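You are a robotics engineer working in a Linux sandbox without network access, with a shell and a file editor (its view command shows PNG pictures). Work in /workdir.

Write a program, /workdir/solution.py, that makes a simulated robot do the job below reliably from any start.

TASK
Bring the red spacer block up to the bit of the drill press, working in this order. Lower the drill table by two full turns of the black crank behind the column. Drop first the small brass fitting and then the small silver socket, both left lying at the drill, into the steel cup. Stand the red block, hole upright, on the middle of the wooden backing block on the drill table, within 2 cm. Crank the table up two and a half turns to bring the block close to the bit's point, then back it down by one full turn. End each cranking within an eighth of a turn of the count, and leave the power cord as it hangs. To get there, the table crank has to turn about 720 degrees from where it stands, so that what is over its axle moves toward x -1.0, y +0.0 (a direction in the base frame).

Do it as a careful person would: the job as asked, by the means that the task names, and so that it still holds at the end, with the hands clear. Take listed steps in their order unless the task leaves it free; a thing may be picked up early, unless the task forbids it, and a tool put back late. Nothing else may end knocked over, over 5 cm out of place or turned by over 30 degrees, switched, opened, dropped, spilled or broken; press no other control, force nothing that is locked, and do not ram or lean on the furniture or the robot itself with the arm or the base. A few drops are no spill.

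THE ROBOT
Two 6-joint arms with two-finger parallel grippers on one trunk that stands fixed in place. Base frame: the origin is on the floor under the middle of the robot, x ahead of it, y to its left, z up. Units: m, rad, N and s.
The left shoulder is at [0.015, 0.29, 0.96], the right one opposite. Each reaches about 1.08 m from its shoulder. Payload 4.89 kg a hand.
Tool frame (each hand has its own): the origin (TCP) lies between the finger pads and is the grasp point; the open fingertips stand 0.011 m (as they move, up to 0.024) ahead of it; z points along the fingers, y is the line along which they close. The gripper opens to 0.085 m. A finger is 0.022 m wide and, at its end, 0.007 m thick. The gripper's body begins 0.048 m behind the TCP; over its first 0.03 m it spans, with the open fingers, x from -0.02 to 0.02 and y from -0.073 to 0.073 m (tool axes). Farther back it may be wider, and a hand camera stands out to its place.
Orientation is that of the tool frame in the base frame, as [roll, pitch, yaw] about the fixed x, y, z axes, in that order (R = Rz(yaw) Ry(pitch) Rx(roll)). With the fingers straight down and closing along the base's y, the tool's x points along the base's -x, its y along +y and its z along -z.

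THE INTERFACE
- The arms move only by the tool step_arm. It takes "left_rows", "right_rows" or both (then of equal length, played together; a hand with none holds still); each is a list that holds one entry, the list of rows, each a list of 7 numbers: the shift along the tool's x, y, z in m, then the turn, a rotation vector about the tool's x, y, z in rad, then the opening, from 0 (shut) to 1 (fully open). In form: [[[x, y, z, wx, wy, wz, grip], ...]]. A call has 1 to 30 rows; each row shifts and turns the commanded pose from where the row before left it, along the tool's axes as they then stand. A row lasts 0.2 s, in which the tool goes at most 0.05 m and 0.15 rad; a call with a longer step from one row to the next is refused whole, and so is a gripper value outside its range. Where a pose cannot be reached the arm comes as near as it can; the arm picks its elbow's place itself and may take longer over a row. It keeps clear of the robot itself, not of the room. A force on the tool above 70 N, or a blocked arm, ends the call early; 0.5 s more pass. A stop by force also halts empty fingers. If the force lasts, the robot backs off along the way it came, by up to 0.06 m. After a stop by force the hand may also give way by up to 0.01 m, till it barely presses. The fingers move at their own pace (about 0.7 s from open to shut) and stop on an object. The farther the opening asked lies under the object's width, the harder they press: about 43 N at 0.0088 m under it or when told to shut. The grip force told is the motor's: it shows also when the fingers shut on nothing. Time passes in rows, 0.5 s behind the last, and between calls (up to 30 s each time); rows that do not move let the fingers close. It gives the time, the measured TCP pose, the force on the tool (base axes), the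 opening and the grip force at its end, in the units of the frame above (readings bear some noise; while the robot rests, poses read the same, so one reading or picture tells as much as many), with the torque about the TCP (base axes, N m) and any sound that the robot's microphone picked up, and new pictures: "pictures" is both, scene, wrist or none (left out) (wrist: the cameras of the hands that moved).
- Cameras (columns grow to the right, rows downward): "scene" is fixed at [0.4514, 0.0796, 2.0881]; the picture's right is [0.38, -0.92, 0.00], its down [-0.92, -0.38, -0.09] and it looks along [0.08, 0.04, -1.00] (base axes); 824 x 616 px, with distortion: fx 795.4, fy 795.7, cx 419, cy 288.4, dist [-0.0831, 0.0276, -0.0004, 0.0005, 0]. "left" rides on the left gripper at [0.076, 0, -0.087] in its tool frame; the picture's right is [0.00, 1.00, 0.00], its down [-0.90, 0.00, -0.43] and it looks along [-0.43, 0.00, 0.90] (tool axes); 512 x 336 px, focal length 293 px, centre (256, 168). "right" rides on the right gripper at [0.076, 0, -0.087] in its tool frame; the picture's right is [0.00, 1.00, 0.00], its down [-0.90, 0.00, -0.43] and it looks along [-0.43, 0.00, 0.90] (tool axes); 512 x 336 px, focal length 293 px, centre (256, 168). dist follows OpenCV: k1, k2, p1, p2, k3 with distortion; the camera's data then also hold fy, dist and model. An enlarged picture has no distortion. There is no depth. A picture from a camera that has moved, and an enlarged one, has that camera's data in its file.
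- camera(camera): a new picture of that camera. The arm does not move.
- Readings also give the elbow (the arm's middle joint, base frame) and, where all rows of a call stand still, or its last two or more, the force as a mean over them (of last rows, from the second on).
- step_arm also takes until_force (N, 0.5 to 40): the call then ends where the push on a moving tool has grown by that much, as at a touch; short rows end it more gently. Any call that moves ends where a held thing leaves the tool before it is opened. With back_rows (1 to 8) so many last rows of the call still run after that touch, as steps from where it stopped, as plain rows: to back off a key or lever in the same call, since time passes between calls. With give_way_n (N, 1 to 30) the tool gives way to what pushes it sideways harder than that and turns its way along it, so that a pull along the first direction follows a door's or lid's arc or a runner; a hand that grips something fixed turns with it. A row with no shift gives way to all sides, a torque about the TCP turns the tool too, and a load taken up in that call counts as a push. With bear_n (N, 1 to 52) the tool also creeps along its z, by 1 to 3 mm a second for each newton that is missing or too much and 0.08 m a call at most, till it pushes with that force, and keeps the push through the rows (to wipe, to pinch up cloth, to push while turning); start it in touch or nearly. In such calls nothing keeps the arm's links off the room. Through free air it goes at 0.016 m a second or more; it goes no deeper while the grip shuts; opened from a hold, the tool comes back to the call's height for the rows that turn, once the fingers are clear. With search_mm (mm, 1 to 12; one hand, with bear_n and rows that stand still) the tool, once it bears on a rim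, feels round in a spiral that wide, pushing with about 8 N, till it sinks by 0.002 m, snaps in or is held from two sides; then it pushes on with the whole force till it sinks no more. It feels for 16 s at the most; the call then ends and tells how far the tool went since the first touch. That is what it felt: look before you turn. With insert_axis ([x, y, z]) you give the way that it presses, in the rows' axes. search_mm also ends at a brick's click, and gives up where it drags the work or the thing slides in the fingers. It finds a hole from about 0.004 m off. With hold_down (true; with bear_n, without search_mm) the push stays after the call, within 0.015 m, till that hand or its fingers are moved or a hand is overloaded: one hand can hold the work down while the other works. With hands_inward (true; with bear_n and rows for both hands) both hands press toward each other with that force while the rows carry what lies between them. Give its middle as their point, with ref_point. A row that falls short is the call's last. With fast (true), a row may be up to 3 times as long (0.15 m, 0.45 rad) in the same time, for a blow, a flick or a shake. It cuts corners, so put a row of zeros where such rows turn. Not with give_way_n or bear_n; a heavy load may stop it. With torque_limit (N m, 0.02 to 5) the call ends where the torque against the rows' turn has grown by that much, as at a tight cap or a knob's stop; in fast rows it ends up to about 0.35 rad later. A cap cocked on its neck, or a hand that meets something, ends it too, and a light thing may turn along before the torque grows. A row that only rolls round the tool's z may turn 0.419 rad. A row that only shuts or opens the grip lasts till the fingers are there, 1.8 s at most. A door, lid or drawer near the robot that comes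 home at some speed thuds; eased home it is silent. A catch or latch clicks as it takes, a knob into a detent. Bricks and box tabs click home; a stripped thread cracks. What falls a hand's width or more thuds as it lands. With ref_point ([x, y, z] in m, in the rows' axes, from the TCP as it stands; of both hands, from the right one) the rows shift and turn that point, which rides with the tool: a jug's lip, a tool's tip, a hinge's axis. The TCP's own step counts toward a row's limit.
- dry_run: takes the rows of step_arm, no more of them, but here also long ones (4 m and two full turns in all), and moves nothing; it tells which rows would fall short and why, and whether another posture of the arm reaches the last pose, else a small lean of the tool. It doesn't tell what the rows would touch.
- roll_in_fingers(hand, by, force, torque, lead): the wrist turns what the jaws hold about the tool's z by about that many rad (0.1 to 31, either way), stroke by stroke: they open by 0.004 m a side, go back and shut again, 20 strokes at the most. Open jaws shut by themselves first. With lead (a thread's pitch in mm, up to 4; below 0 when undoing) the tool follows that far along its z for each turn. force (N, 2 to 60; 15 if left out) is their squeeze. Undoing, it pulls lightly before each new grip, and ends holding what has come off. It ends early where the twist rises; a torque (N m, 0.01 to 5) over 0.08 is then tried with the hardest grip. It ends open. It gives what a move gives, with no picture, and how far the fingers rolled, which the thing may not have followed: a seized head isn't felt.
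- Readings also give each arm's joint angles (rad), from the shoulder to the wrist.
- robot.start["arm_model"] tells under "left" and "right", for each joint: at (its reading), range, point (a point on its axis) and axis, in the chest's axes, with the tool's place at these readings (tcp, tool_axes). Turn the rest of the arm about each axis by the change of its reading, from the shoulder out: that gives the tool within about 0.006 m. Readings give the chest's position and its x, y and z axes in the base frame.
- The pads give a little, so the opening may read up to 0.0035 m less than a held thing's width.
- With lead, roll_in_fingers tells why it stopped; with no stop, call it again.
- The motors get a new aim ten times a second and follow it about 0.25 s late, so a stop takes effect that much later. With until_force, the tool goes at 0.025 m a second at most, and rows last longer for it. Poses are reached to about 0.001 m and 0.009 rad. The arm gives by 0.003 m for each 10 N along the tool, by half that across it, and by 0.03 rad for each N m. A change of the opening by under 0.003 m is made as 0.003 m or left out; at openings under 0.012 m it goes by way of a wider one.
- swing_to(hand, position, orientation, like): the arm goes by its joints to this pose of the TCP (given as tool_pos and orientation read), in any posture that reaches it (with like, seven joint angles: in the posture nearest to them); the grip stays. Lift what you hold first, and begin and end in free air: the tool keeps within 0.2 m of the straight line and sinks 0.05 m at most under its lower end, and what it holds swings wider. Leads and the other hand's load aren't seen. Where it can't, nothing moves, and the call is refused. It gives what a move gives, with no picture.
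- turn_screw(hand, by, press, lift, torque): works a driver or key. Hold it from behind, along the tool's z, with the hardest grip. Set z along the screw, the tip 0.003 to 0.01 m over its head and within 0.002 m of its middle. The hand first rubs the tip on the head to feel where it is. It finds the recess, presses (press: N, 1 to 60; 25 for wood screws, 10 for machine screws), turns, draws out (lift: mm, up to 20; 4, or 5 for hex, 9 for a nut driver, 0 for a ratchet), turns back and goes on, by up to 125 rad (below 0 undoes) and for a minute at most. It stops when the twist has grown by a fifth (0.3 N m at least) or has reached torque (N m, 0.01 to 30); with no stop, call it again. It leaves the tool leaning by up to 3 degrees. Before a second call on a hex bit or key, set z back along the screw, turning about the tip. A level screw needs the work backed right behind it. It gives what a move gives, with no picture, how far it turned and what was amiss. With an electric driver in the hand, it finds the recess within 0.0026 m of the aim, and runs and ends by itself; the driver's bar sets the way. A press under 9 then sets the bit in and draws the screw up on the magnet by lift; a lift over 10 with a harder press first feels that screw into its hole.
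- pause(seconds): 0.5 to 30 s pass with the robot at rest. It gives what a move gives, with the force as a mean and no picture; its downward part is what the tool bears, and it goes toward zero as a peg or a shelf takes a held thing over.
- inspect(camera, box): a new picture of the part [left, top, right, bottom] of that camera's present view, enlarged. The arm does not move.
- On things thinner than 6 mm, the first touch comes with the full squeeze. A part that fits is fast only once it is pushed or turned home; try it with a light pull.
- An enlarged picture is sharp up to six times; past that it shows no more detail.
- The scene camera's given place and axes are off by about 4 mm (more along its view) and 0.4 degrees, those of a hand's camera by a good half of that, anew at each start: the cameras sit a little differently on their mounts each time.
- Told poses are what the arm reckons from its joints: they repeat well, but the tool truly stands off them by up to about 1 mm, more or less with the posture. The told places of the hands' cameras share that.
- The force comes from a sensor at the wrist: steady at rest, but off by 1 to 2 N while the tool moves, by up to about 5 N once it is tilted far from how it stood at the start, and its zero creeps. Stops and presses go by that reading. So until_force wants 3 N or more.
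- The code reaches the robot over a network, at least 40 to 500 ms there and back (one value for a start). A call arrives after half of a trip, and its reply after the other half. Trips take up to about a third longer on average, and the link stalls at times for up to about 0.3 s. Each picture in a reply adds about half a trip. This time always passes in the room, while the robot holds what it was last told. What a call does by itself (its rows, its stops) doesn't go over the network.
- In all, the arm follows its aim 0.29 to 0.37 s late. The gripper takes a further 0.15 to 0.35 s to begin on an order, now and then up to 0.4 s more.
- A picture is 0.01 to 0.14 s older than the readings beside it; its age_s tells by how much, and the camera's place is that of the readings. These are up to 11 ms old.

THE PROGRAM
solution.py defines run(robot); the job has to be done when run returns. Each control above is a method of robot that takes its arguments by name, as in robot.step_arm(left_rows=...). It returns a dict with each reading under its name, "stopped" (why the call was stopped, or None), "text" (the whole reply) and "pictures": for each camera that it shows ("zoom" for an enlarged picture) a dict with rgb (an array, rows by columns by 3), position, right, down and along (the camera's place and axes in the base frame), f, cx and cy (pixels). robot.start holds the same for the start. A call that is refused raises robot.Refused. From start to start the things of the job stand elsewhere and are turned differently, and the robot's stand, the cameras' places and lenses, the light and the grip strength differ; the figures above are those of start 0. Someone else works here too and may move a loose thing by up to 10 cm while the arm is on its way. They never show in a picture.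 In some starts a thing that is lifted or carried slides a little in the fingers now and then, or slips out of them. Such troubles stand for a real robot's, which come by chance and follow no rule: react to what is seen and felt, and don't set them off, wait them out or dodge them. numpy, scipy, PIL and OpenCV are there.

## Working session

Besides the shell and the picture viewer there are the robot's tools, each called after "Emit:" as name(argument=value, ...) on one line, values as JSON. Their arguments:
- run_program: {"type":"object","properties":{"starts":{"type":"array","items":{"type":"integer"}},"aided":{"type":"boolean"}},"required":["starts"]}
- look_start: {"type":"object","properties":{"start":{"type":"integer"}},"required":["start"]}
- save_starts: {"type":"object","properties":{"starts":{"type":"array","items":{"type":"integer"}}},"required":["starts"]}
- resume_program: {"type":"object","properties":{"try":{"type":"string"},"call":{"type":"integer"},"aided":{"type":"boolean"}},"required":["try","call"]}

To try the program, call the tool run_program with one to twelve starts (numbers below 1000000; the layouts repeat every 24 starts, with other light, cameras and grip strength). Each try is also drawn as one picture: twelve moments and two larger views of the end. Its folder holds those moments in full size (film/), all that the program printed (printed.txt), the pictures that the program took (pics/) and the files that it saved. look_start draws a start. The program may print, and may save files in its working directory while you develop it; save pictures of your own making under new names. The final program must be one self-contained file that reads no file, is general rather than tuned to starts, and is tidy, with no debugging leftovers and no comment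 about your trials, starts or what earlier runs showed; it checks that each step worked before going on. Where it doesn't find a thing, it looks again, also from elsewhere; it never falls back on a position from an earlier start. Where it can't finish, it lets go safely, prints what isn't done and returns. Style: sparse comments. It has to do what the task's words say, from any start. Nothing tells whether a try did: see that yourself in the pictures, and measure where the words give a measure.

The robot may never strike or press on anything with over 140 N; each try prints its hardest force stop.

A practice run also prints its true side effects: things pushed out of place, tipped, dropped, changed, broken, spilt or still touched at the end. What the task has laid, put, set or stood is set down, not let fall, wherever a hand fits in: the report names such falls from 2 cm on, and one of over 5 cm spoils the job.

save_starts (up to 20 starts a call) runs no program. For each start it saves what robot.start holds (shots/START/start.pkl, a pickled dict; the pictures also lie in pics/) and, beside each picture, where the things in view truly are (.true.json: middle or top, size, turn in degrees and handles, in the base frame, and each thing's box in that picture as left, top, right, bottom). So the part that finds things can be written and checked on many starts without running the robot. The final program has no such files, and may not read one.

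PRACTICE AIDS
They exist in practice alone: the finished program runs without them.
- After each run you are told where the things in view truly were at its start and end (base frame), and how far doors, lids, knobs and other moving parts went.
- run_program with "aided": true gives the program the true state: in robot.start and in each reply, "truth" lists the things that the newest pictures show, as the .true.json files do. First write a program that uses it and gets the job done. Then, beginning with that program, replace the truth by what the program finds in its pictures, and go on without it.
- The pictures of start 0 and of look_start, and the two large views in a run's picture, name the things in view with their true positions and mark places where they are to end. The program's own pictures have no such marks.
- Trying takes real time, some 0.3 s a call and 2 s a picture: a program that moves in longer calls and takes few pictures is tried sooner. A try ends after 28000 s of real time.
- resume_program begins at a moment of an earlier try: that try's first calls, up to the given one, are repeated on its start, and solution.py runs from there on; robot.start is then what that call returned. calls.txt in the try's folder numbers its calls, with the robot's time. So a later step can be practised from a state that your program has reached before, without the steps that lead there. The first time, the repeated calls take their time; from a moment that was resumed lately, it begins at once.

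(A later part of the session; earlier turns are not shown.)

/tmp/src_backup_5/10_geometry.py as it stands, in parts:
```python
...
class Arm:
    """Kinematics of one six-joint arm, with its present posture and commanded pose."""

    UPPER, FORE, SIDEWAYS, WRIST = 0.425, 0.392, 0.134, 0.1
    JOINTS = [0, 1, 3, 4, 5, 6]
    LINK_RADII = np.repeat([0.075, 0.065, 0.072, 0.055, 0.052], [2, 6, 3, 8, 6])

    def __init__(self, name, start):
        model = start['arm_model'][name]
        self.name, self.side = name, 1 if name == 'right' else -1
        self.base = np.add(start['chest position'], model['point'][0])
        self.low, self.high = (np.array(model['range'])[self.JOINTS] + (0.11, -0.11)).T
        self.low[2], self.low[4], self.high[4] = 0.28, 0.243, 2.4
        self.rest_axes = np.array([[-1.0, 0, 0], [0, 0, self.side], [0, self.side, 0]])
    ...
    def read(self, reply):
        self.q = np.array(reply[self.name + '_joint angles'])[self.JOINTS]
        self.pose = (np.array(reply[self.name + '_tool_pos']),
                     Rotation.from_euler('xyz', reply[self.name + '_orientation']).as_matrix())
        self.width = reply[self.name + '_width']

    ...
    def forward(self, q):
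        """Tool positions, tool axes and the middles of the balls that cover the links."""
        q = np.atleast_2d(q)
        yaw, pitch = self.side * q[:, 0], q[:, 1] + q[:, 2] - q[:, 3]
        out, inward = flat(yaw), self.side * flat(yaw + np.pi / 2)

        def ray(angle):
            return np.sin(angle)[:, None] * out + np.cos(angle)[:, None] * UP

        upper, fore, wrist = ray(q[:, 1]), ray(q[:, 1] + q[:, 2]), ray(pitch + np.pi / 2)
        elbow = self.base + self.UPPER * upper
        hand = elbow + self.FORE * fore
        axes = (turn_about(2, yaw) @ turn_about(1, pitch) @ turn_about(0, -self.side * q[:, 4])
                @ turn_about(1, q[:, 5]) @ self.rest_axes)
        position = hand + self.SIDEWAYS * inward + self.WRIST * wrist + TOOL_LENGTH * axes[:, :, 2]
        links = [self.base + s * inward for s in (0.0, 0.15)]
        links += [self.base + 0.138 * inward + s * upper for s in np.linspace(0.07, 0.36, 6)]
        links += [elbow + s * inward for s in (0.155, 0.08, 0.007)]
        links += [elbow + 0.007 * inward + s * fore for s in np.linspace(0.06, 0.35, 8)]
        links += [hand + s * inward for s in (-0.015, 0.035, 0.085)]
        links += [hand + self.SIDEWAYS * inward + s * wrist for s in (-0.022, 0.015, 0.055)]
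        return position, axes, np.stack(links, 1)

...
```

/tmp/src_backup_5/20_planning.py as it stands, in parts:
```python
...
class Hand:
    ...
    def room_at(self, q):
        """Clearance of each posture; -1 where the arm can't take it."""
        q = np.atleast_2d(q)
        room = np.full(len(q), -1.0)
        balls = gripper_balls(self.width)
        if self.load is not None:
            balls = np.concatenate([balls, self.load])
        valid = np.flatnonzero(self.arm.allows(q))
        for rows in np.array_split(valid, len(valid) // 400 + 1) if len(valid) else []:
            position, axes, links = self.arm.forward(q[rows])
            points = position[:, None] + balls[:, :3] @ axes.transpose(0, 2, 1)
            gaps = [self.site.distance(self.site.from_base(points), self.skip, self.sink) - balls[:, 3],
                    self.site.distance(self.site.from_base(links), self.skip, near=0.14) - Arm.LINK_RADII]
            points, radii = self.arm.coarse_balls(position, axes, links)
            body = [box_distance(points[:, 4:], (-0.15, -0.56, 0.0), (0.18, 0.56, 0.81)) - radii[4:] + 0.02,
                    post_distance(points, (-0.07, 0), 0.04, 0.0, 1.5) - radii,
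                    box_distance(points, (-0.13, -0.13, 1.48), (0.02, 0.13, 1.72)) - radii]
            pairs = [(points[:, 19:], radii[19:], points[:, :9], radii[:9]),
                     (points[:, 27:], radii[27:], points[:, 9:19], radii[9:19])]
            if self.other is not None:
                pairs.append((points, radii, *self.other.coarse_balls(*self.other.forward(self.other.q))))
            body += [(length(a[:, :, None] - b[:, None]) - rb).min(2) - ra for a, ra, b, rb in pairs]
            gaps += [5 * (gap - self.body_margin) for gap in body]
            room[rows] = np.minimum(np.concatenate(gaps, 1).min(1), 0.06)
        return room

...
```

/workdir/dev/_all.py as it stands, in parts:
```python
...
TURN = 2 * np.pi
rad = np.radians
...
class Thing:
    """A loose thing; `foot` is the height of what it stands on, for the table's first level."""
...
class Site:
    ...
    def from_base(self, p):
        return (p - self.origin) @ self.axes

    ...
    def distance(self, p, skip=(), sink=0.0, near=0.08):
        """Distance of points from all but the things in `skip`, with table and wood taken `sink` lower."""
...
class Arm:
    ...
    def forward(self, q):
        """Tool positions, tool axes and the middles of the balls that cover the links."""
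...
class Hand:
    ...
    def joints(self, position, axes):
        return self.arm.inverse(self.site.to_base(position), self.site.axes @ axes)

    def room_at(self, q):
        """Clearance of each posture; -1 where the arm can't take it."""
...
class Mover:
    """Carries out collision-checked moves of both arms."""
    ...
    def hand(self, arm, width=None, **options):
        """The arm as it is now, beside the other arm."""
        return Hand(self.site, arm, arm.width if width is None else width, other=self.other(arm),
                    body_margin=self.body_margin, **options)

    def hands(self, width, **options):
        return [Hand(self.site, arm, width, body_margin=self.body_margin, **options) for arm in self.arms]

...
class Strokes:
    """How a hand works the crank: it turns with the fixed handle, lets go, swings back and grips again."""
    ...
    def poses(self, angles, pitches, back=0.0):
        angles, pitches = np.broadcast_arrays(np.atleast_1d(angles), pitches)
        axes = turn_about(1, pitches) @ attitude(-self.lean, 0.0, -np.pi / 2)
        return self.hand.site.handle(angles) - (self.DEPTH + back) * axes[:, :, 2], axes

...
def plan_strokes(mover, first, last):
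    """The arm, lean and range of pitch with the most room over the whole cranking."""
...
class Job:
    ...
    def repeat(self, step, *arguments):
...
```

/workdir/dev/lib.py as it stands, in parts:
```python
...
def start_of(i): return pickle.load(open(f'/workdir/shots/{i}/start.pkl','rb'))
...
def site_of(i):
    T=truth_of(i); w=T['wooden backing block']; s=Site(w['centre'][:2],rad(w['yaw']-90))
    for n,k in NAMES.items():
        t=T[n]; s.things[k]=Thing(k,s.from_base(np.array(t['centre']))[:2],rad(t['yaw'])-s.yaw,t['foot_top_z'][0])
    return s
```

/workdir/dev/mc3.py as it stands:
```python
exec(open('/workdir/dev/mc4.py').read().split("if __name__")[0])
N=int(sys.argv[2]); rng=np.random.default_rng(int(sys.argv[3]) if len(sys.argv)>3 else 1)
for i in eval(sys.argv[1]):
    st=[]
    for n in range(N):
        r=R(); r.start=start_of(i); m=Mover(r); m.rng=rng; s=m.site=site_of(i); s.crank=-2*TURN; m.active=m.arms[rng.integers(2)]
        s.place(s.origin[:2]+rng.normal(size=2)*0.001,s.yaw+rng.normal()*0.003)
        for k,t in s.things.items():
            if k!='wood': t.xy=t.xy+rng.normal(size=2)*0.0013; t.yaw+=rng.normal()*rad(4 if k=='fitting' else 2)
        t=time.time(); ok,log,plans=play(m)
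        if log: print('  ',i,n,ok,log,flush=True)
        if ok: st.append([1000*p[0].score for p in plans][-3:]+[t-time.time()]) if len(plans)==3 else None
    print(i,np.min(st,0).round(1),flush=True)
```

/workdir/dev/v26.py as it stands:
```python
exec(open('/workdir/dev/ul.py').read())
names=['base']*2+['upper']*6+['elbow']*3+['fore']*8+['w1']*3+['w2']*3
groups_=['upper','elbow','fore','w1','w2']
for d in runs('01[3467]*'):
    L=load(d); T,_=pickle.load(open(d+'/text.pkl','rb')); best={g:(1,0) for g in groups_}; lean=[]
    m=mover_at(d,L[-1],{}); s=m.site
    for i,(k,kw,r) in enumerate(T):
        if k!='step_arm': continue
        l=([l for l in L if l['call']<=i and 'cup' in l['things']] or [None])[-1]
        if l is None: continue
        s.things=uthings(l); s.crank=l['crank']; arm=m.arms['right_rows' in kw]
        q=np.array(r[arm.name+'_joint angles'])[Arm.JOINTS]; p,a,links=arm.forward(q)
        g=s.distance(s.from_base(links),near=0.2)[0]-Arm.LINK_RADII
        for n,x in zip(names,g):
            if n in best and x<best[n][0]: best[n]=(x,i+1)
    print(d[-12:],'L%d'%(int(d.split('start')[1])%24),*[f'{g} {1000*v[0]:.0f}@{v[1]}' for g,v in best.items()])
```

```bash
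cd /workdir; rm -rf /tmp/src_backup_6; cp -r src /tmp/src_backup_6
python3 - <<'E'
import re
p='src/10_geometry.py'; s=open(p).read()
s=s.replace("LINK_RADII = np.repeat([0.075, 0.065, 0.072, 0.055, 0.052], [2, 6, 3, 8, 6])",
"LINK_RADII = np.repeat([0.075, 0.065, 0.072, 0.055, 0.072, 0.052], [2, 6, 3, 8, 1, 5])\n    HULL_RADII = np.maximum(LINK_RADII, 0.066)      # what the links keep free of the room")
s=s.replace("for s in (-0.015, 0.035, 0.085)]","for s in (0.005, 0.035, 0.085)]")
open(p,'w').write(s)
p='src/20_planning.py'; s=open(p).read()
s=s.replace("near=0.14) - Arm.LINK_RADII]","near=0.14) - Arm.HULL_RADII]")
open(p,'w').write(s)
E
diff -r src /tmp/src_backup_6; cat dev/mc4.py; cat dev/lib.py | head -60; cat dev/ul.py
```

```text
diff -r src/10_geometry.py /tmp/src_backup_6/10_geometry.py
264,265c264
<     LINK_RADII = np.repeat([0.075, 0.065, 0.072, 0.055, 0.072, 0.052], [2, 6, 3, 8, 1, 5])
<     HULL_RADII = np.maximum(LINK_RADII, 0.066)      # what the links keep free of the room
---
>     LINK_RADII = np.repeat([0.075, 0.065, 0.072, 0.055, 0.052], [2, 6, 3, 8, 6])
309c308
<         links += [hand + s * inward for s in (0.005, 0.035, 0.085)]
---
>         links += [hand + s * inward for s in (-0.015, 0.035, 0.085)]
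diff -r src/20_planning.py /tmp/src_backup_6/20_planning.py
86c86
<                     self.site.distance(self.site.from_base(links), self.skip, near=0.14) - Arm.HULL_RADII]
---
>                     self.site.distance(self.site.from_base(links), self.skip, near=0.14) - Arm.LINK_RADII]
exec(open('/workdir/dev/lib.py').read())
import sys
class R: pass
def layout(seed):
    rng=np.random.default_rng(seed)
    i=int(rng.integers(24)); r=R(); r.start=start_of(i); m=Mover(r); m.site=s=site_of(i); m.active=m.arms[0]; s.crank=-2*TURN
    u=rng.random()
    cup=np.array([0.052,0.075]) if u<0.3 else rng.uniform((0.01,0.03),(0.052,0.075)) if u<0.6 else rng.uniform((-0.05,-0.07),(0.052,0.075))
    while abs(length(cup-BIT)-CUP_RIM)<0.008: cup=rng.uniform((-0.05,-0.07),(0.052,0.075))
    s.things['cup'].xy=cup; del s.things['fitting'],s.things['socket']
    for name in('socket','fitting'):
        while True:
            t=Thing(name,rng.uniform((-0.069,-0.088),(0.069,0.088)),rng.uniform(0,TURN)); b=t.balls(s.level)
            if (s.distance(b[:,:3],('wood',),0.012)-b[:,3]).min()>0.012 and length(t.xy-cup)>0.04: break
        s.things[name]=t
    return i,m
def play(m):
    s=m.site; home=s.things['cup'].xy; names=['fitting','socket','block']; log=[]
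    while names:
        plans=plan_in_turn(m,names)
        if len(plans)==len(names): return True,log,plans
        sh=plan_room(m,names,len(plans),home)
        if sh: s.things['cup'].xy=sh[0]; log.append((names[0],(1000*sh[0]).round().tolist(),round(1000*length(sh[0]-home)))); continue
        if not plans: return False,log+[names[0]+(':nopick' if not find_picks(m,names[0]) else ':noway')],None
        del s.things[names.pop(0)]
if __name__=='__main__':
  bad=0; seeds=eval(sys.argv[1])
  for seed in seeds:
    i,m=layout(seed); s=m.site; desc={k[0]:(t.xy*1000).round().astype(int).tolist()+[round(np.degrees(t.yaw))%180]*(k=='fitting') for k,t in s.things.items() if k not in('wood','block')}
    t=time.time(); ok,log,_=play(m); bad+=not ok
    if log: print(seed,'ok ' if ok else 'BAD','stand',i,desc,log,'%.0fs'%(time.time()-t),flush=True)
  print('bad',bad,'of',len(seeds))
import glob,pickle,json,numpy as np,time
np.set_printoptions(precision=4,suppress=True,linewidth=170)
exec(compile(''.join(open(f).read() for f in sorted(glob.glob('/workdir/src/*.py'))),'/workdir/dev/_all.py','exec'))
open('/workdir/dev/_all.py','w').write(''.join(open(f).read() for f in sorted(glob.glob('/workdir/src/*.py'))))
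NAMES={'brass union':'fitting','oil cup':'cup','socket':'socket','spacer block':'block'}
def start_of(i): return pickle.load(open(f'/workdir/shots/{i}/start.pkl','rb'))
def truth_of(i):
    T={}
    for c in ['scene','left','right']:
        for t in json.load(open(f'/workdir/shots/{i}/pics/000_{c}.true.json'))['things']: T.setdefault(t['name'],t)
    return T
def site_of(i):
    T=truth_of(i); w=T['wooden backing block']; s=Site(w['centre'][:2],rad(w['yaw']-90))
    for n,k in NAMES.items():
        t=T[n]; s.things[k]=Thing(k,s.from_base(np.array(t['centre']))[:2],rad(t['yaw'])-s.yaw,t['foot_top_z'][0])
    return s
exec(open('/workdir/dev/v1.py').read().split("if __name__")[0])
def load(d):
    L=pickle.load(open(d+'/log.pkl','rb')); return L
def uview(l,ref=None):
    xy,yaw,mounts=(ref or l)['site']; s=Site(xy,yaw); v=view_of(l); v.settle(s,mounts[('left','right').index(l['arm'])]); return v
def uthings(l): return {k:Thing(k,*t) for k,t in l['things'].items()}
def groups(L):
    """surveys: (views' logs, next log)"""
    out=[];cur=[]
    for l in L+[None]:
        if l is not None and l['label']=='survey' and (not cur or l['call']-cur[-1]['call']<13): cur.append(l); continue
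        if cur: out.append((cur,l))
        cur=[l] if l is not None and l['label']=='survey' else []
    return out
class R: pass
def mover_at(d,l,things):
    r=R(); r.start=start_of(int(re.search(r'start(\d+)',d)[1])%24); m=Mover(r); m.site=s=Site(*l['site'][:2]); s.crank=l['crank']; s.things.update(things); m.active=m.arms[0]; return m
```

```bash
cd /workdir; OMP_NUM_THREADS=1 timeout 500 python3 dev/v26.py 2>&1 | tail -50
```

```text
013_start196 L4 upper 172@187 elbow 25@187 fore 31@187 w1 11@187 w2 30@272
013_start197 L5 upper 195@203 elbow 52@203 fore 46@204 w1 20@304 w2 43@303
014_start240 L0 upper 172@203 elbow 28@203 fore 38@203 w1 18@203 w2 56@310
014_start242 L2 upper 188@63 elbow 42@63 fore 35@63 w1 12@202 w2 46@307
014_start243 L3 upper 196@199 elbow 49@199 fore 36@199 w1 13@199 w2 55@307
014_start245 L5 upper 194@204 elbow 51@204 fore 45@204 w1 21@301 w2 45@303
014_start246 L6 upper 182@206 elbow 42@206 fore 49@204 w1 25@79 w2 55@312
014_start249 L9 upper 182@204 elbow 42@204 fore 49@204 w1 12@180 w2 54@312
014_start250 L10 upper 169@249 elbow 26@249 fore 36@249 w1 17@249 w2 28@108
014_start251 L11 upper 195@75 elbow 50@75 fore 34@75 w1 11@75 w2 41@309
014_start252 L12 upper 182@213 elbow 41@213 fore 48@214 w1 -1@183 w2 54@319
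014_start256 L16 upper 209@64 elbow 185@64 fore 78@354 w1 21@412 w2 50@391
014_start262 L22 upper 190@276 elbow 45@276 fore 35@276 w1 12@276 w2 41@387
014_start263 L23 upper 65@348 elbow 96@104 fore 42@104 w1 14@104 w2 53@346
016_start289 L1 upper 179@219 elbow 41@219 fore 48@219 w1 24@391 w2 42@362
016_start291 L3 upper 195@203 elbow 48@203 fore 35@203 w1 13@203 w2 55@311
016_start295 L7 upper 194@205 elbow 49@205 fore 34@205 w1 12@205 w2 41@313
016_start296 L8 upper 157@78 elbow 15@78 fore 34@78 w1 24@77 w2 46@335
016_start301 L13 upper 171@185 elbow 25@185 fore 31@185 w1 11@185 w2 30@270
016_start302 L14 upper 190@196 elbow 45@196 fore 36@196 w1 14@196 w2 46@304
016_start303 L15 upper 172@193 elbow 28@193 fore 37@78 w1 17@309 w2 46@144
016_start305 L17 upper 170@205 elbow 24@205 fore 30@205 w1 5@140 w2 28@290
016_start307 L19 upper 194@211 elbow 49@211 fore 34@212 w1 12@212 w2 42@320
016_start308 L20 upper 179@226 elbow 41@226 fore 48@364 w1 23@398 w2 47@369
016_start309 L21 upper 176@63 elbow 31@63 fore 33@63 w1 12@63 w2 62@29
016_start310 L22 upper 190@227 elbow 45@227 fore 35@77 w1 13@77 w2 41@335
017_start315 L3 upper 199@75 elbow 52@75 fore 38@75 w1 16@75 w2 82@53
017_start318 L6 upper 182@253 elbow 41@253 fore 49@255 w1 11@139 w2 53@361
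017_start319 L7 upper 194@267 elbow 49@267 fore 30@179 w1 -13@209 w2 36@209
017_start328 L16 upper 209@66 elbow 186@66 fore 66@153 w1 12@153 w2 34@126
017_start330 L18 upper 180@235 elbow 41@235 fore 48@235 w1 26@408 w2 38@183
017_start333 L21 upper 173@64 elbow 27@64 fore 29@64 w1 9@64 w2 64@29
017_start334 L22 upper 190@222 elbow 45@222 fore 35@222 w1 13@222 w2 45@330
017_start335 L23 upper 64@283 elbow 96@103 fore 42@103 w1 14@103 w2 59@286
```

```bash
cd /workdir; cat > dev/ck2.py <<'E'
exec(open('/workdir/dev/lib.py').read())
import sys
class R: pass
hull=Arm.HULL_RADII.copy()
for i in eval(sys.argv[1]):
    out=[]
    for H in (Arm.LINK_RADII,hull):
        Arm.HULL_RADII=H
        r=R(); r.start=start_of(i); m=Mover(r); m.site=s=site_of(i); m.active=m.arms[0]
        o=[]
        for a,b in ((0,-2),(-2,0.5),(0.5,-0.5)):
            s.crank=a*TURN
            if a!=0:
                s.things.pop('fitting',0); s.things.pop('socket',0); s.things['block']=Thing('block',np.zeros(2))
            try:
                st=plan_strokes(m,s.crank,b*TURN)
                ang=np.linspace(a,b,60)*TURN
                room=min(st.hand.room_at(st.hand.joints(*st.poses(ang,p))).min() for p in np.linspace(st.low,st.high,7))
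                o.append('%s l%2.0f %3.0f..%2.0f r%2.0f'%(st.hand.arm.name[0],np.degrees(st.lean),np.degrees(st.low),np.degrees(st.high),room*1000))
            except Failure as e: o.append('FAIL')
        out.append(' | '.join(o))
    print('%2d'%i,out[0],'  =>  ',out[1],flush=True)
E
(OMP_NUM_THREADS=1 python3 dev/ck2.py "range(12)" > /tmp/a.txt 2>&1 &  OMP_NUM_THREADS=1 python3 dev/ck2.py "range(12,24)" > /tmp/b.txt 2>&1; wait); cat /tmp/a.txt /tmp/b.txt
```

```text
 0 l l10   7..53 r11 | l l10   7..53 r12 | l l10   0..45 r12   =>   l l10   7..53 r11 | l l10   7..53 r12 | l l10   0..45 r12
 1 l l10   7..53 r11 | l l10   7..53 r12 | l l10   7..53 r11   =>   l l10   7..53 r11 | l l10   7..53 r12 | l l10   7..53 r11
 2 l l10   7..53 r11 | l l10   7..53 r12 | l l10   7..53 r11   =>   l l10   7..53 r11 | l l10   7..53 r12 | l l10   7..53 r11
 3 l l10   0..45 r12 | l l10   0..45 r12 | l l10   0..45 r12   =>   l l10   0..45 r12 | l l10   0..45 r12 | l l10   0..45 r12
 4 l l10   0..60 r10 | l l10   0..60 r10 | l l10   0..60 r10   =>   l l10   0..60 r10 | l l10   0..60 r10 | l l10   0..60 r10
 5 l l10   0..45 r12 | l l10   0..45 r12 | l l10  -7..53 r11   =>   l l10   0..45 r12 | l l10   0..45 r12 | l l10  -7..53 r11
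 6 l l10   7..53 r11 | l l10   7..53 r12 | l l10   0..45 r12   =>   l l10   7..53 r11 | l l10   7..53 r12 | l l10   0..45 r12
 7 l l10   7..53 r11 | l l10   7..53 r12 | l l10   7..53 r11   =>   l l10   7..53 r11 | l l10   7..53 r12 | l l10   7..53 r11
 8 l l10   7..53 r11 | l l10   7..53 r12 | l l10   7..53 r11   =>   l l10   7..53 r11 | l l10   7..53 r12 | l l10   7..53 r11
 9 l l10   7..53 r11 | l l10   7..53 r12 | l l10   0..45 r12   =>   l l10   7..53 r11 | l l10   7..53 r12 | l l10   0..45 r12
10 l l10   7..53 r11 | l l10   7..53 r12 | l l10   0..45 r12   =>   l l10   7..53 r11 | l l10   7..53 r12 | l l10   0..45 r12
11 l l10   7..53 r11 | l l10   7..53 r12 | l l10   7..53 r11   =>   l l10   7..53 r11 | l l10   7..53 r12 | l l10   7..53 r11
12 l l10   7..53 r11 | l l10   7..53 r12 | l l10   0..45 r12   =>   l l10   7..53 r11 | l l10   7..53 r12 | l l10   0..45 r12
13 l l10   0..60 r10 | l l10   0..60 r10 | l l10   0..60 r10   =>   l l10   0..60 r10 | l l10   0..60 r10 | l l10   0..60 r10
14 l l10   7..53 r11 | l l10   7..53 r12 | l l10   7..53 r11   =>   l l10   7..53 r11 | l l10   7..53 r12 | l l10   7..53 r11
15 l l10   7..53 r11 | l l10   7..53 r12 | l l10   0..45 r12   =>   l l10   7..53 r11 | l l10   7..53 r12 | l l10   0..45 r12
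16 l l10  15..45 r12 | l l10  15..45 r12 | l l10  15..45 r12   =>   l l10   7..38 r12 | l l10   7..38 r12 | l l20  30..60 r 8
17 l l10   0..60 r10 | l l10   0..60 r10 | l l10   0..60 r10   =>   l l10   0..60 r10 | l l10   0..60 r10 | l l10   0..60 r10
18 l l10   7..53 r11 | l l10   7..53 r12 | l l10   7..53 r11   =>   l l10   7..53 r11 | l l10   7..53 r12 | l l10   7..53 r11
19 l l10   7..53 r11 | l l10   7..53 r12 | l l10   7..53 r11   =>   l l10   7..53 r11 | l l10   7..53 r12 | l l10   7..53 r11
20 l l10   7..53 r11 | l l10   7..53 r12 | l l10   7..53 r11   =>   l l10   7..53 r11 | l l10   7..53 r12 | l l10   7..53 r11
21 l l10   0..60 r10 | l l10   0..60 r10 | l l10   0..60 r10   =>   l l10   0..60 r10 | l l10   0..60 r10 | l l10   0..60 r10
22 l l10   7..53 r11 | l l10   7..53 r12 | l l10   7..53 r11   =>   l l10   7..53 r11 | l l10   7..53 r12 | l l10   7..53 r11
23 l l10   7..38 r12 | l l10   7..38 r12 | l l10   7..38 r12   =>   l l10   7..38 r12 | l l10   7..38 r12 | l l10   7..38 r12
```

```bash
cd /workdir; cat > dev/ck3.py <<'E'
exec(open('/workdir/dev/lib.py').read())
class R: pass
names=['base']*2+['upper']*6+['elbow']*3+['fore']*8+['w1']*3+['w2']*3
for i in (16,23,21):
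  r=R(); r.start=start_of(i); m=Mover(r); m.site=s=site_of(i); m.active=m.arms[0]; s.crank=0.5*TURN
  hand=m.hands(Strokes.LOOSE,skip=('handle',))[0]
  print('layout',i)
  for lean in (0,10,20):
    st=Strokes(hand,rad(lean),0,0)
    for p in (0,7.5,15,30,37.5,45,60):
        ang=np.linspace(-2,0.5,100)*TURN
        q=hand.joints(*st.poses(ang,rad(p)))
        if np.isnan(q).any(): print(lean,p,'nan'); continue
        pos,ax,links=hand.arm.forward(q)
        g=(s.distance(s.from_base(links),('handle',),near=0.2)-Arm.LINK_RADII).min(0)
        print(lean,p,'room %.0f'%(1000*hand.room_at(q).min()),[ (names[k],k,round(1000*g[k])) for k in np.argsort(g)[:4]], 'ease %.2f'%np.abs(np.sin(q[:,4])).min())
E
OMP_NUM_THREADS=1 python3 dev/ck3.py
```

```text
layout 16
0 0 room -6 [('w2', np.int64(23), 42), ('w2', np.int64(24), 42), ('w2', np.int64(22), 42), ('w1', np.int64(21), 91)] ease 0.40
0 7.5 room -6 [('w2', np.int64(24), 41), ('w2', np.int64(23), 42), ('w2', np.int64(22), 44), ('w1', np.int64(21), 91)] ease 0.42
0 15 room -6 [('w2', np.int64(24), 37), ('w2', np.int64(23), 41), ('w2', np.int64(22), 48), ('w1', np.int64(21), 89)] ease 0.47
0 30 room -6 [('w2', np.int64(24), 18), ('w2', np.int64(23), 29), ('w2', np.int64(22), 44), ('w1', np.int64(21), 76)] ease 0.63
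0 37.5 room -11 [('w2', np.int64(24), 3), ('w2', np.int64(23), 16), ('w2', np.int64(22), 34), ('w1', np.int64(21), 64)] ease 0.71
0 45 room -23 [('w2', np.int64(24), -9), ('w2', np.int64(23), 0), ('w2', np.int64(22), 20), ('w1', np.int64(21), 47)] ease 0.79
0 60 room -36 [('w2', np.int64(23), -22), ('w2', np.int64(24), -20), ('w2', np.int64(22), -8), ('w1', np.int64(21), 17)] ease 0.91
10 0 nan
10 7.5 room 12 [('w2', np.int64(22), 61), ('w2', np.int64(23), 62), ('w2', np.int64(24), 64), ('w1', np.int64(19), 96)] ease 0.25
10 15 room 12 [('w2', np.int64(23), 57), ('w2', np.int64(24), 58), ('w2', np.int64(22), 59), ('w1', np.int64(21), 106)] ease 0.33
10 30 room 12 [('w2', np.int64(23), 40), ('w2', np.int64(24), 40), ('w2', np.int64(22), 49), ('w1', np.int64(21), 90)] ease 0.53
10 37.5 room 12 [('w2', np.int64(23), 26), ('w2', np.int64(24), 29), ('w2', np.int64(22), 37), ('w1', np.int64(21), 77)] ease 0.63
10 45 room -2 [('w2', np.int64(23), 12), ('w2', np.int64(24), 20), ('w2', np.int64(22), 22), ('w1', np.int64(21), 61)] ease 0.72
10 60 room -18 [('w2', np.int64(23), -4), ('w2', np.int64(22), -3), ('w2', np.int64(24), 15), ('w1', np.int64(21), 38)] ease 0.86
20 0 nan
20 7.5 nan
20 15 room 21 [('w2', np.int64(22), 70), ('w2', np.int64(23), 72), ('w2', np.int64(24), 80), ('w1', np.int64(19), 92)] ease 0.24
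20 30 room 15 [('w2', np.int64(23), 55), ('w2', np.int64(22), 55), ('w2', np.int64(24), 66), ('w1', np.int64(21), 102)] ease 0.47
20 37.5 room 13 [('w2', np.int64(22), 43), ('w2', np.int64(23), 44), ('w2', np.int64(24), 59), ('w1', np.int64(21), 91)] ease 0.57
20 45 room 12 [('w2', np.int64(22), 30), ('w2', np.int64(23), 35), ('w2', np.int64(24), 54), ('w1', np.int64(21), 79)] ease 0.66
20 60 room 1 [('w2', np.int64(22), 15), ('w2', np.int64(23), 27), ('w2', np.int64(24), 46), ('w1', np.int64(21), 64)] ease 0.81
layout 23
0 0 room -6 [('w2', np.int64(24), 42), ('w2', np.int64(22), 42), ('w2', np.int64(23), 42), ('w1', np.int64(19), 62)] ease 0.97
0 7.5 room -6 [('w2', np.int64(24), 44), ('w2', np.int64(23), 48), ('w2', np.int64(22), 52), ('w1', np.int64(19), 64)] ease 0.98
0 15 room -6 [('w2', np.int64(24), 43), ('w2', np.int64(23), 51), ('w2', np.int64(22), 59), ('w1', np.int64(19), 67)] ease 0.98
0 30 room -6 [('w2', np.int64(24), 31), ('w2', np.int64(23), 46), ('w2', np.int64(22), 61), ('w1', np.int64(19), 71)] ease 0.98
0 37.5 room -6 [('w2', np.int64(24), 20), ('w2', np.int64(23), 37), ('w2', np.int64(22), 56), ('w1', np.int64(19), 72)] ease 0.99
0 45 nan
0 60 nan
10 0 room 12 [('w1', np.int64(19), 21), ('fore', np.int64(18), 49), ('fore', np.int64(17), 57), ('fore', np.int64(16), 65)] ease 0.89
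10 7.5 room 12 [('w1', np.int64(19), 24), ('fore', np.int64(18), 52), ('fore', np.int64(17), 60), ('fore', np.int64(16), 69)] ease 0.90
10 15 room 12 [('w1', np.int64(19), 27), ('fore', np.int64(18), 55), ('fore', np.int64(17), 64), ('w2', np.int64(24), 69)] ease 0.90
10 30 room 12 [('w1', np.int64(19), 32), ('w2', np.int64(24), 59), ('fore', np.int64(18), 60), ('w2', np.int64(23), 69)] ease 0.92
10 37.5 room 12 [('w1', np.int64(19), 34), ('w2', np.int64(24), 51), ('w2', np.int64(23), 61), ('fore', np.int64(18), 62)] ease 0.93
10 45 nan
10 60 nan
20 0 room -19 [('w1', np.int64(19), -19), ('fore', np.int64(18), 11), ('fore', np.int64(17), 21), ('w1', np.int64(20), 29)] ease 0.77
20 7.5 room -15 [('w1', np.int64(19), -15), ('fore', np.int64(18), 15), ('fore', np.int64(17), 26), ('w1', np.int64(20), 33)] ease 0.77
20 15 room -11 [('w1', np.int64(19), -11), ('fore', np.int64(18), 19), ('fore', np.int64(17), 29), ('w1', np.int64(20), 37)] ease 0.78
20 30 room -5 [('w1', np.int64(19), -5), ('fore', np.int64(18), 25), ('fore', np.int64(17), 36), ('w1', np.int64(20), 44)] ease 0.81
20 37.5 room -3 [('w1', np.int64(19), -3), ('fore', np.int64(18), 27), ('fore', np.int64(17), 38), ('w1', np.int64(20), 46)] ease 0.83
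20 45 nan
20 60 nan
layout 21
0 0 room -6 [('w2', np.int64(24), 42), ('w2', np.int64(23), 42), ('w2', np.int64(22), 42), ('w1', np.int64(19), 61)] ease 0.99
0 7.5 room -6 [('w2', np.int64(24), 44), ('w2', np.int64(23), 48), ('w2', np.int64(22), 52), ('w1', np.int64(19), 62)] ease 0.99
0 15 room -6 [('w2', np.int64(24), 43), ('w2', np.int64(23), 52), ('w2', np.int64(22), 60), ('w1', np.int64(19), 64)] ease 0.99
0 30 room -6 [('w2', np.int64(24), 31), ('w2', np.int64(23), 47), ('w2', np.int64(22), 63), ('w1', np.int64(19), 66)] ease 0.99
0 37.5 room -6 [('w2', np.int64(24), 21), ('w2', np.int64(23), 39), ('w2', np.int64(22), 58), ('w1', np.int64(19), 67)] ease 0.99
0 45 room -6 [('w2', np.int64(24), 11), ('w2', np.int64(23), 28), ('w2', np.int64(22), 49), ('w1', np.int64(19), 68)] ease 1.00
0 60 room -11 [('w2', np.int64(24), 3), ('w2', np.int64(23), 9), ('w2', np.int64(22), 24), ('w1', np.int64(21), 55)] ease 1.00
10 0 room 12 [('w1', np.int64(19), 20), ('fore', np.int64(18), 42), ('elbow', np.int64(10), 45), ('fore', np.int64(17), 45)] ease 0.90
10 7.5 room 12 [('w1', np.int64(19), 22), ('fore', np.int64(18), 46), ('fore', np.int64(17), 49), ('fore', np.int64(16), 52)] ease 0.90
10 15 room 12 [('w1', np.int64(19), 25), ('fore', np.int64(18), 49), ('fore', np.int64(17), 53), ('fore', np.int64(16), 56)] ease 0.90
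10 30 room 12 [('w1', np.int64(19), 29), ('fore', np.int64(18), 54), ('fore', np.int64(17), 59), ('w2', np.int64(24), 60)] ease 0.92
10 37.5 room 12 [('w1', np.int64(19), 31), ('w2', np.int64(24), 52), ('fore', np.int64(18), 56), ('fore', np.int64(17), 61)] ease 0.93
10 45 room 12 [('w1', np.int64(19), 32), ('w2', np.int64(24), 45), ('w2', np.int64(23), 54), ('fore', np.int64(18), 57)] ease 0.94
10 60 room 10 [('w1', np.int64(19), 33), ('w2', np.int64(24), 40), ('w2', np.int64(23), 40), ('w2', np.int64(22), 48)] ease 0.96
20 0 room -20 [('w1', np.int64(19), -20), ('fore', np.int64(18), 5), ('fore', np.int64(17), 9), ('fore', np.int64(16), 12)] ease 0.74
20 7.5 room -16 [('w1', np.int64(19), -16), ('fore', np.int64(18), 10), ('fore', np.int64(17), 14), ('fore', np.int64(16), 19)] ease 0.74
20 15 room -12 [('w1', np.int64(19), -12), ('fore', np.int64(18), 14), ('fore', np.int64(17), 20), ('fore', np.int64(16), 25)] ease 0.76
20 30 room -6 [('w1', np.int64(19), -6), ('fore', np.int64(18), 21), ('fore', np.int64(17), 28), ('fore', np.int64(16), 36)] ease 0.80
20 37.5 room -4 [('w1', np.int64(19), -4), ('fore', np.int64(18), 23), ('fore', np.int64(17), 31), ('fore', np.int64(16), 39)] ease 0.82
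20 45 room -3 [('w1', np.int64(19), -3), ('fore', np.int64(18), 25), ('fore', np.int64(17), 33), ('fore', np.int64(16), 41)] ease 0.84
20 60 room -1 [('w1', np.int64(19), -1), ('fore', np.int64(18), 26), ('fore', np.int64(17), 35), ('fore', np.int64(16), 43)] ease 0.89
```

```bash
cd /workdir
python3 - <<'E'
p='src/10_geometry.py'; s=open(p).read()
s=s.replace("\n    HULL_RADII = np.maximum(LINK_RADII, 0.066)      # what the links keep free of the room","")
s=s.replace("[0.075, 0.065, 0.072, 0.055, 0.072, 0.052], [2, 6, 3, 8, 1, 5]","[0.075, 0.065, 0.072, 0.06, 0.072, 0.053], [2, 6, 3, 8, 1, 5]")
open(p,'w').write(s)
p='src/20_planning.py'; s=open(p).read()
s=s.replace("Arm.HULL_RADII","Arm.LINK_RADII")
open(p,'w').write(s)
p='dev/ck2.py'; s=open(p).read()
s=s.replace("hull=Arm.HULL_RADII.copy()","hull=Arm.LINK_RADII.copy()").replace("for H in (Arm.LINK_RADII,hull):","for H in (hull,):").replace("out[0],'  =>  ',out[1]","out[0]")
open(p,'w').write(s)
E
diff -r src /tmp/src_backup_6
(OMP_NUM_THREADS=1 python3 dev/ck2.py "range(12)" > /tmp/a.txt 2>&1 &  OMP_NUM_THREADS=1 python3 dev/ck2.py "range(12,24)" > /tmp/b.txt 2>&1; wait); cat /tmp/a.txt /tmp/b.txt
(OMP_NUM_THREADS=1 timeout 500 python3 dev/mc3.py "range(0,24,2)" 2 > /tmp/a.txt 2>&1 &  OMP_NUM_THREADS=1 timeout 500 python3 dev/mc3.py "range(1,24,2)" 2 > /tmp/b.txt 2>&1; wait); cat /tmp/a.txt /tmp/b.txt
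```

```text
diff -r src/10_geometry.py /tmp/src_backup_6/10_geometry.py
264c264
<     LINK_RADII = np.repeat([0.075, 0.065, 0.072, 0.06, 0.072, 0.053], [2, 6, 3, 8, 1, 5])
---
>     LINK_RADII = np.repeat([0.075, 0.065, 0.072, 0.055, 0.052], [2, 6, 3, 8, 6])
308c308
<         links += [hand + s * inward for s in (0.005, 0.035, 0.085)]
---
>         links += [hand + s * inward for s in (-0.015, 0.035, 0.085)]
 0 l l10   7..53 r11 | l l10   7..53 r12 | l l10   0..45 r12
 1 l l10   7..53 r11 | l l10   7..53 r12 | l l10   7..53 r11
 2 l l10   7..53 r11 | l l10   7..53 r12 | l l10   7..53 r11
 3 l l10   0..45 r12 | l l10   0..45 r12 | l l10   0..45 r12
 4 l l10   0..60 r10 | l l10   0..60 r10 | l l10   0..60 r10
 5 l l10   0..45 r12 | l l10   0..45 r12 | l l10  -7..53 r11
 6 l l10   7..53 r11 | l l10   7..53 r12 | l l10   0..45 r12
 7 l l10   7..53 r11 | l l10   7..53 r12 | l l10   7..53 r11
 8 l l10   7..53 r11 | l l10   7..53 r12 | l l10   7..53 r11
 9 l l10   7..53 r11 | l l10   7..53 r12 | l l10   0..45 r12
10 l l10   7..53 r11 | l l10   7..53 r12 | l l10   0..45 r12
11 l l10   7..53 r11 | l l10   7..53 r12 | l l10   7..53 r11
12 l l10   7..53 r11 | l l10   7..53 r12 | l l10   0..45 r12
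13 l l10   0..60 r10 | l l10   0..60 r10 | l l10   0..60 r10
14 l l10   7..53 r11 | l l10   7..53 r12 | l l10   7..53 r11
15 l l10   7..53 r11 | l l10   7..53 r12 | l l10   0..45 r12
16 l l10  15..45 r11 | l l10  15..45 r11 | l l10  15..45 r12
17 l l10   0..60 r10 | l l10   0..60 r10 | l l10   0..60 r10
18 l l10   7..53 r11 | l l10   7..53 r12 | l l10   7..53 r11
19 l l10   7..53 r11 | l l10   7..53 r12 | l l10   7..53 r11
20 l l10   7..53 r11 | l l10   7..53 r12 | l l10   7..53 r11
21 l l10   0..60 r10 | l l10   0..60 r10 | l l10   0..60 r10
22 l l10   7..53 r11 | l l10   7..53 r12 | l l10   7..53 r11
23 l l10   7..38 r12 | l l10   7..38 r12 | l l10   7..38 r12
0 [10.  10.5 10.8 -8.4]
2 [  7.   10.5  10.8 -11.8]
4 [  9.2  10.8  10.8 -15.5]
6 [ 10.   11.   10.  -22.7]
8 [ 11.   10.5  10.8 -16.1]
10 [  7.2   9.   10.3 -16.4]
12 [ 10.   10.8   9.5 -16.7]
14 [ 10.3  10.3   9.5 -13.5]
16 [ 7.8 10.  10.3 -9.6]
18 [  8.1   9.8  10.3 -17.7]
20 [10.  10.5 10.8 -9.5]
   22 0 True [('fitting', [38.0, -39.0], 30)]
   22 1 True [('fitting', [37.0, -37.0], 30)]
22 [  7.    9.8  10.  -46.6]
1 [ 10.7  10.5  10.8 -13.8]
3 [  1.5  10.   10.  -21.2]
5 [  9.   10.   10.8 -17.3]
7 [10.   9.8 10.8 -8.9]
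9 [  9.   11.   10.  -21.3]
11 [ 9.  10.8 10.8 -9.4]
13 [10.3 10.  10.8 -8.6]
15 [  8.3  10.   10.  -16.1]
17 [ 8.   9.3 10.8 -8.1]
19 [ 9.  11.  10.8 -7.1]
21 [  9.5  10.5  10.8 -13.4]
23 [  5.9   8.8  10.3 -10.5]
```

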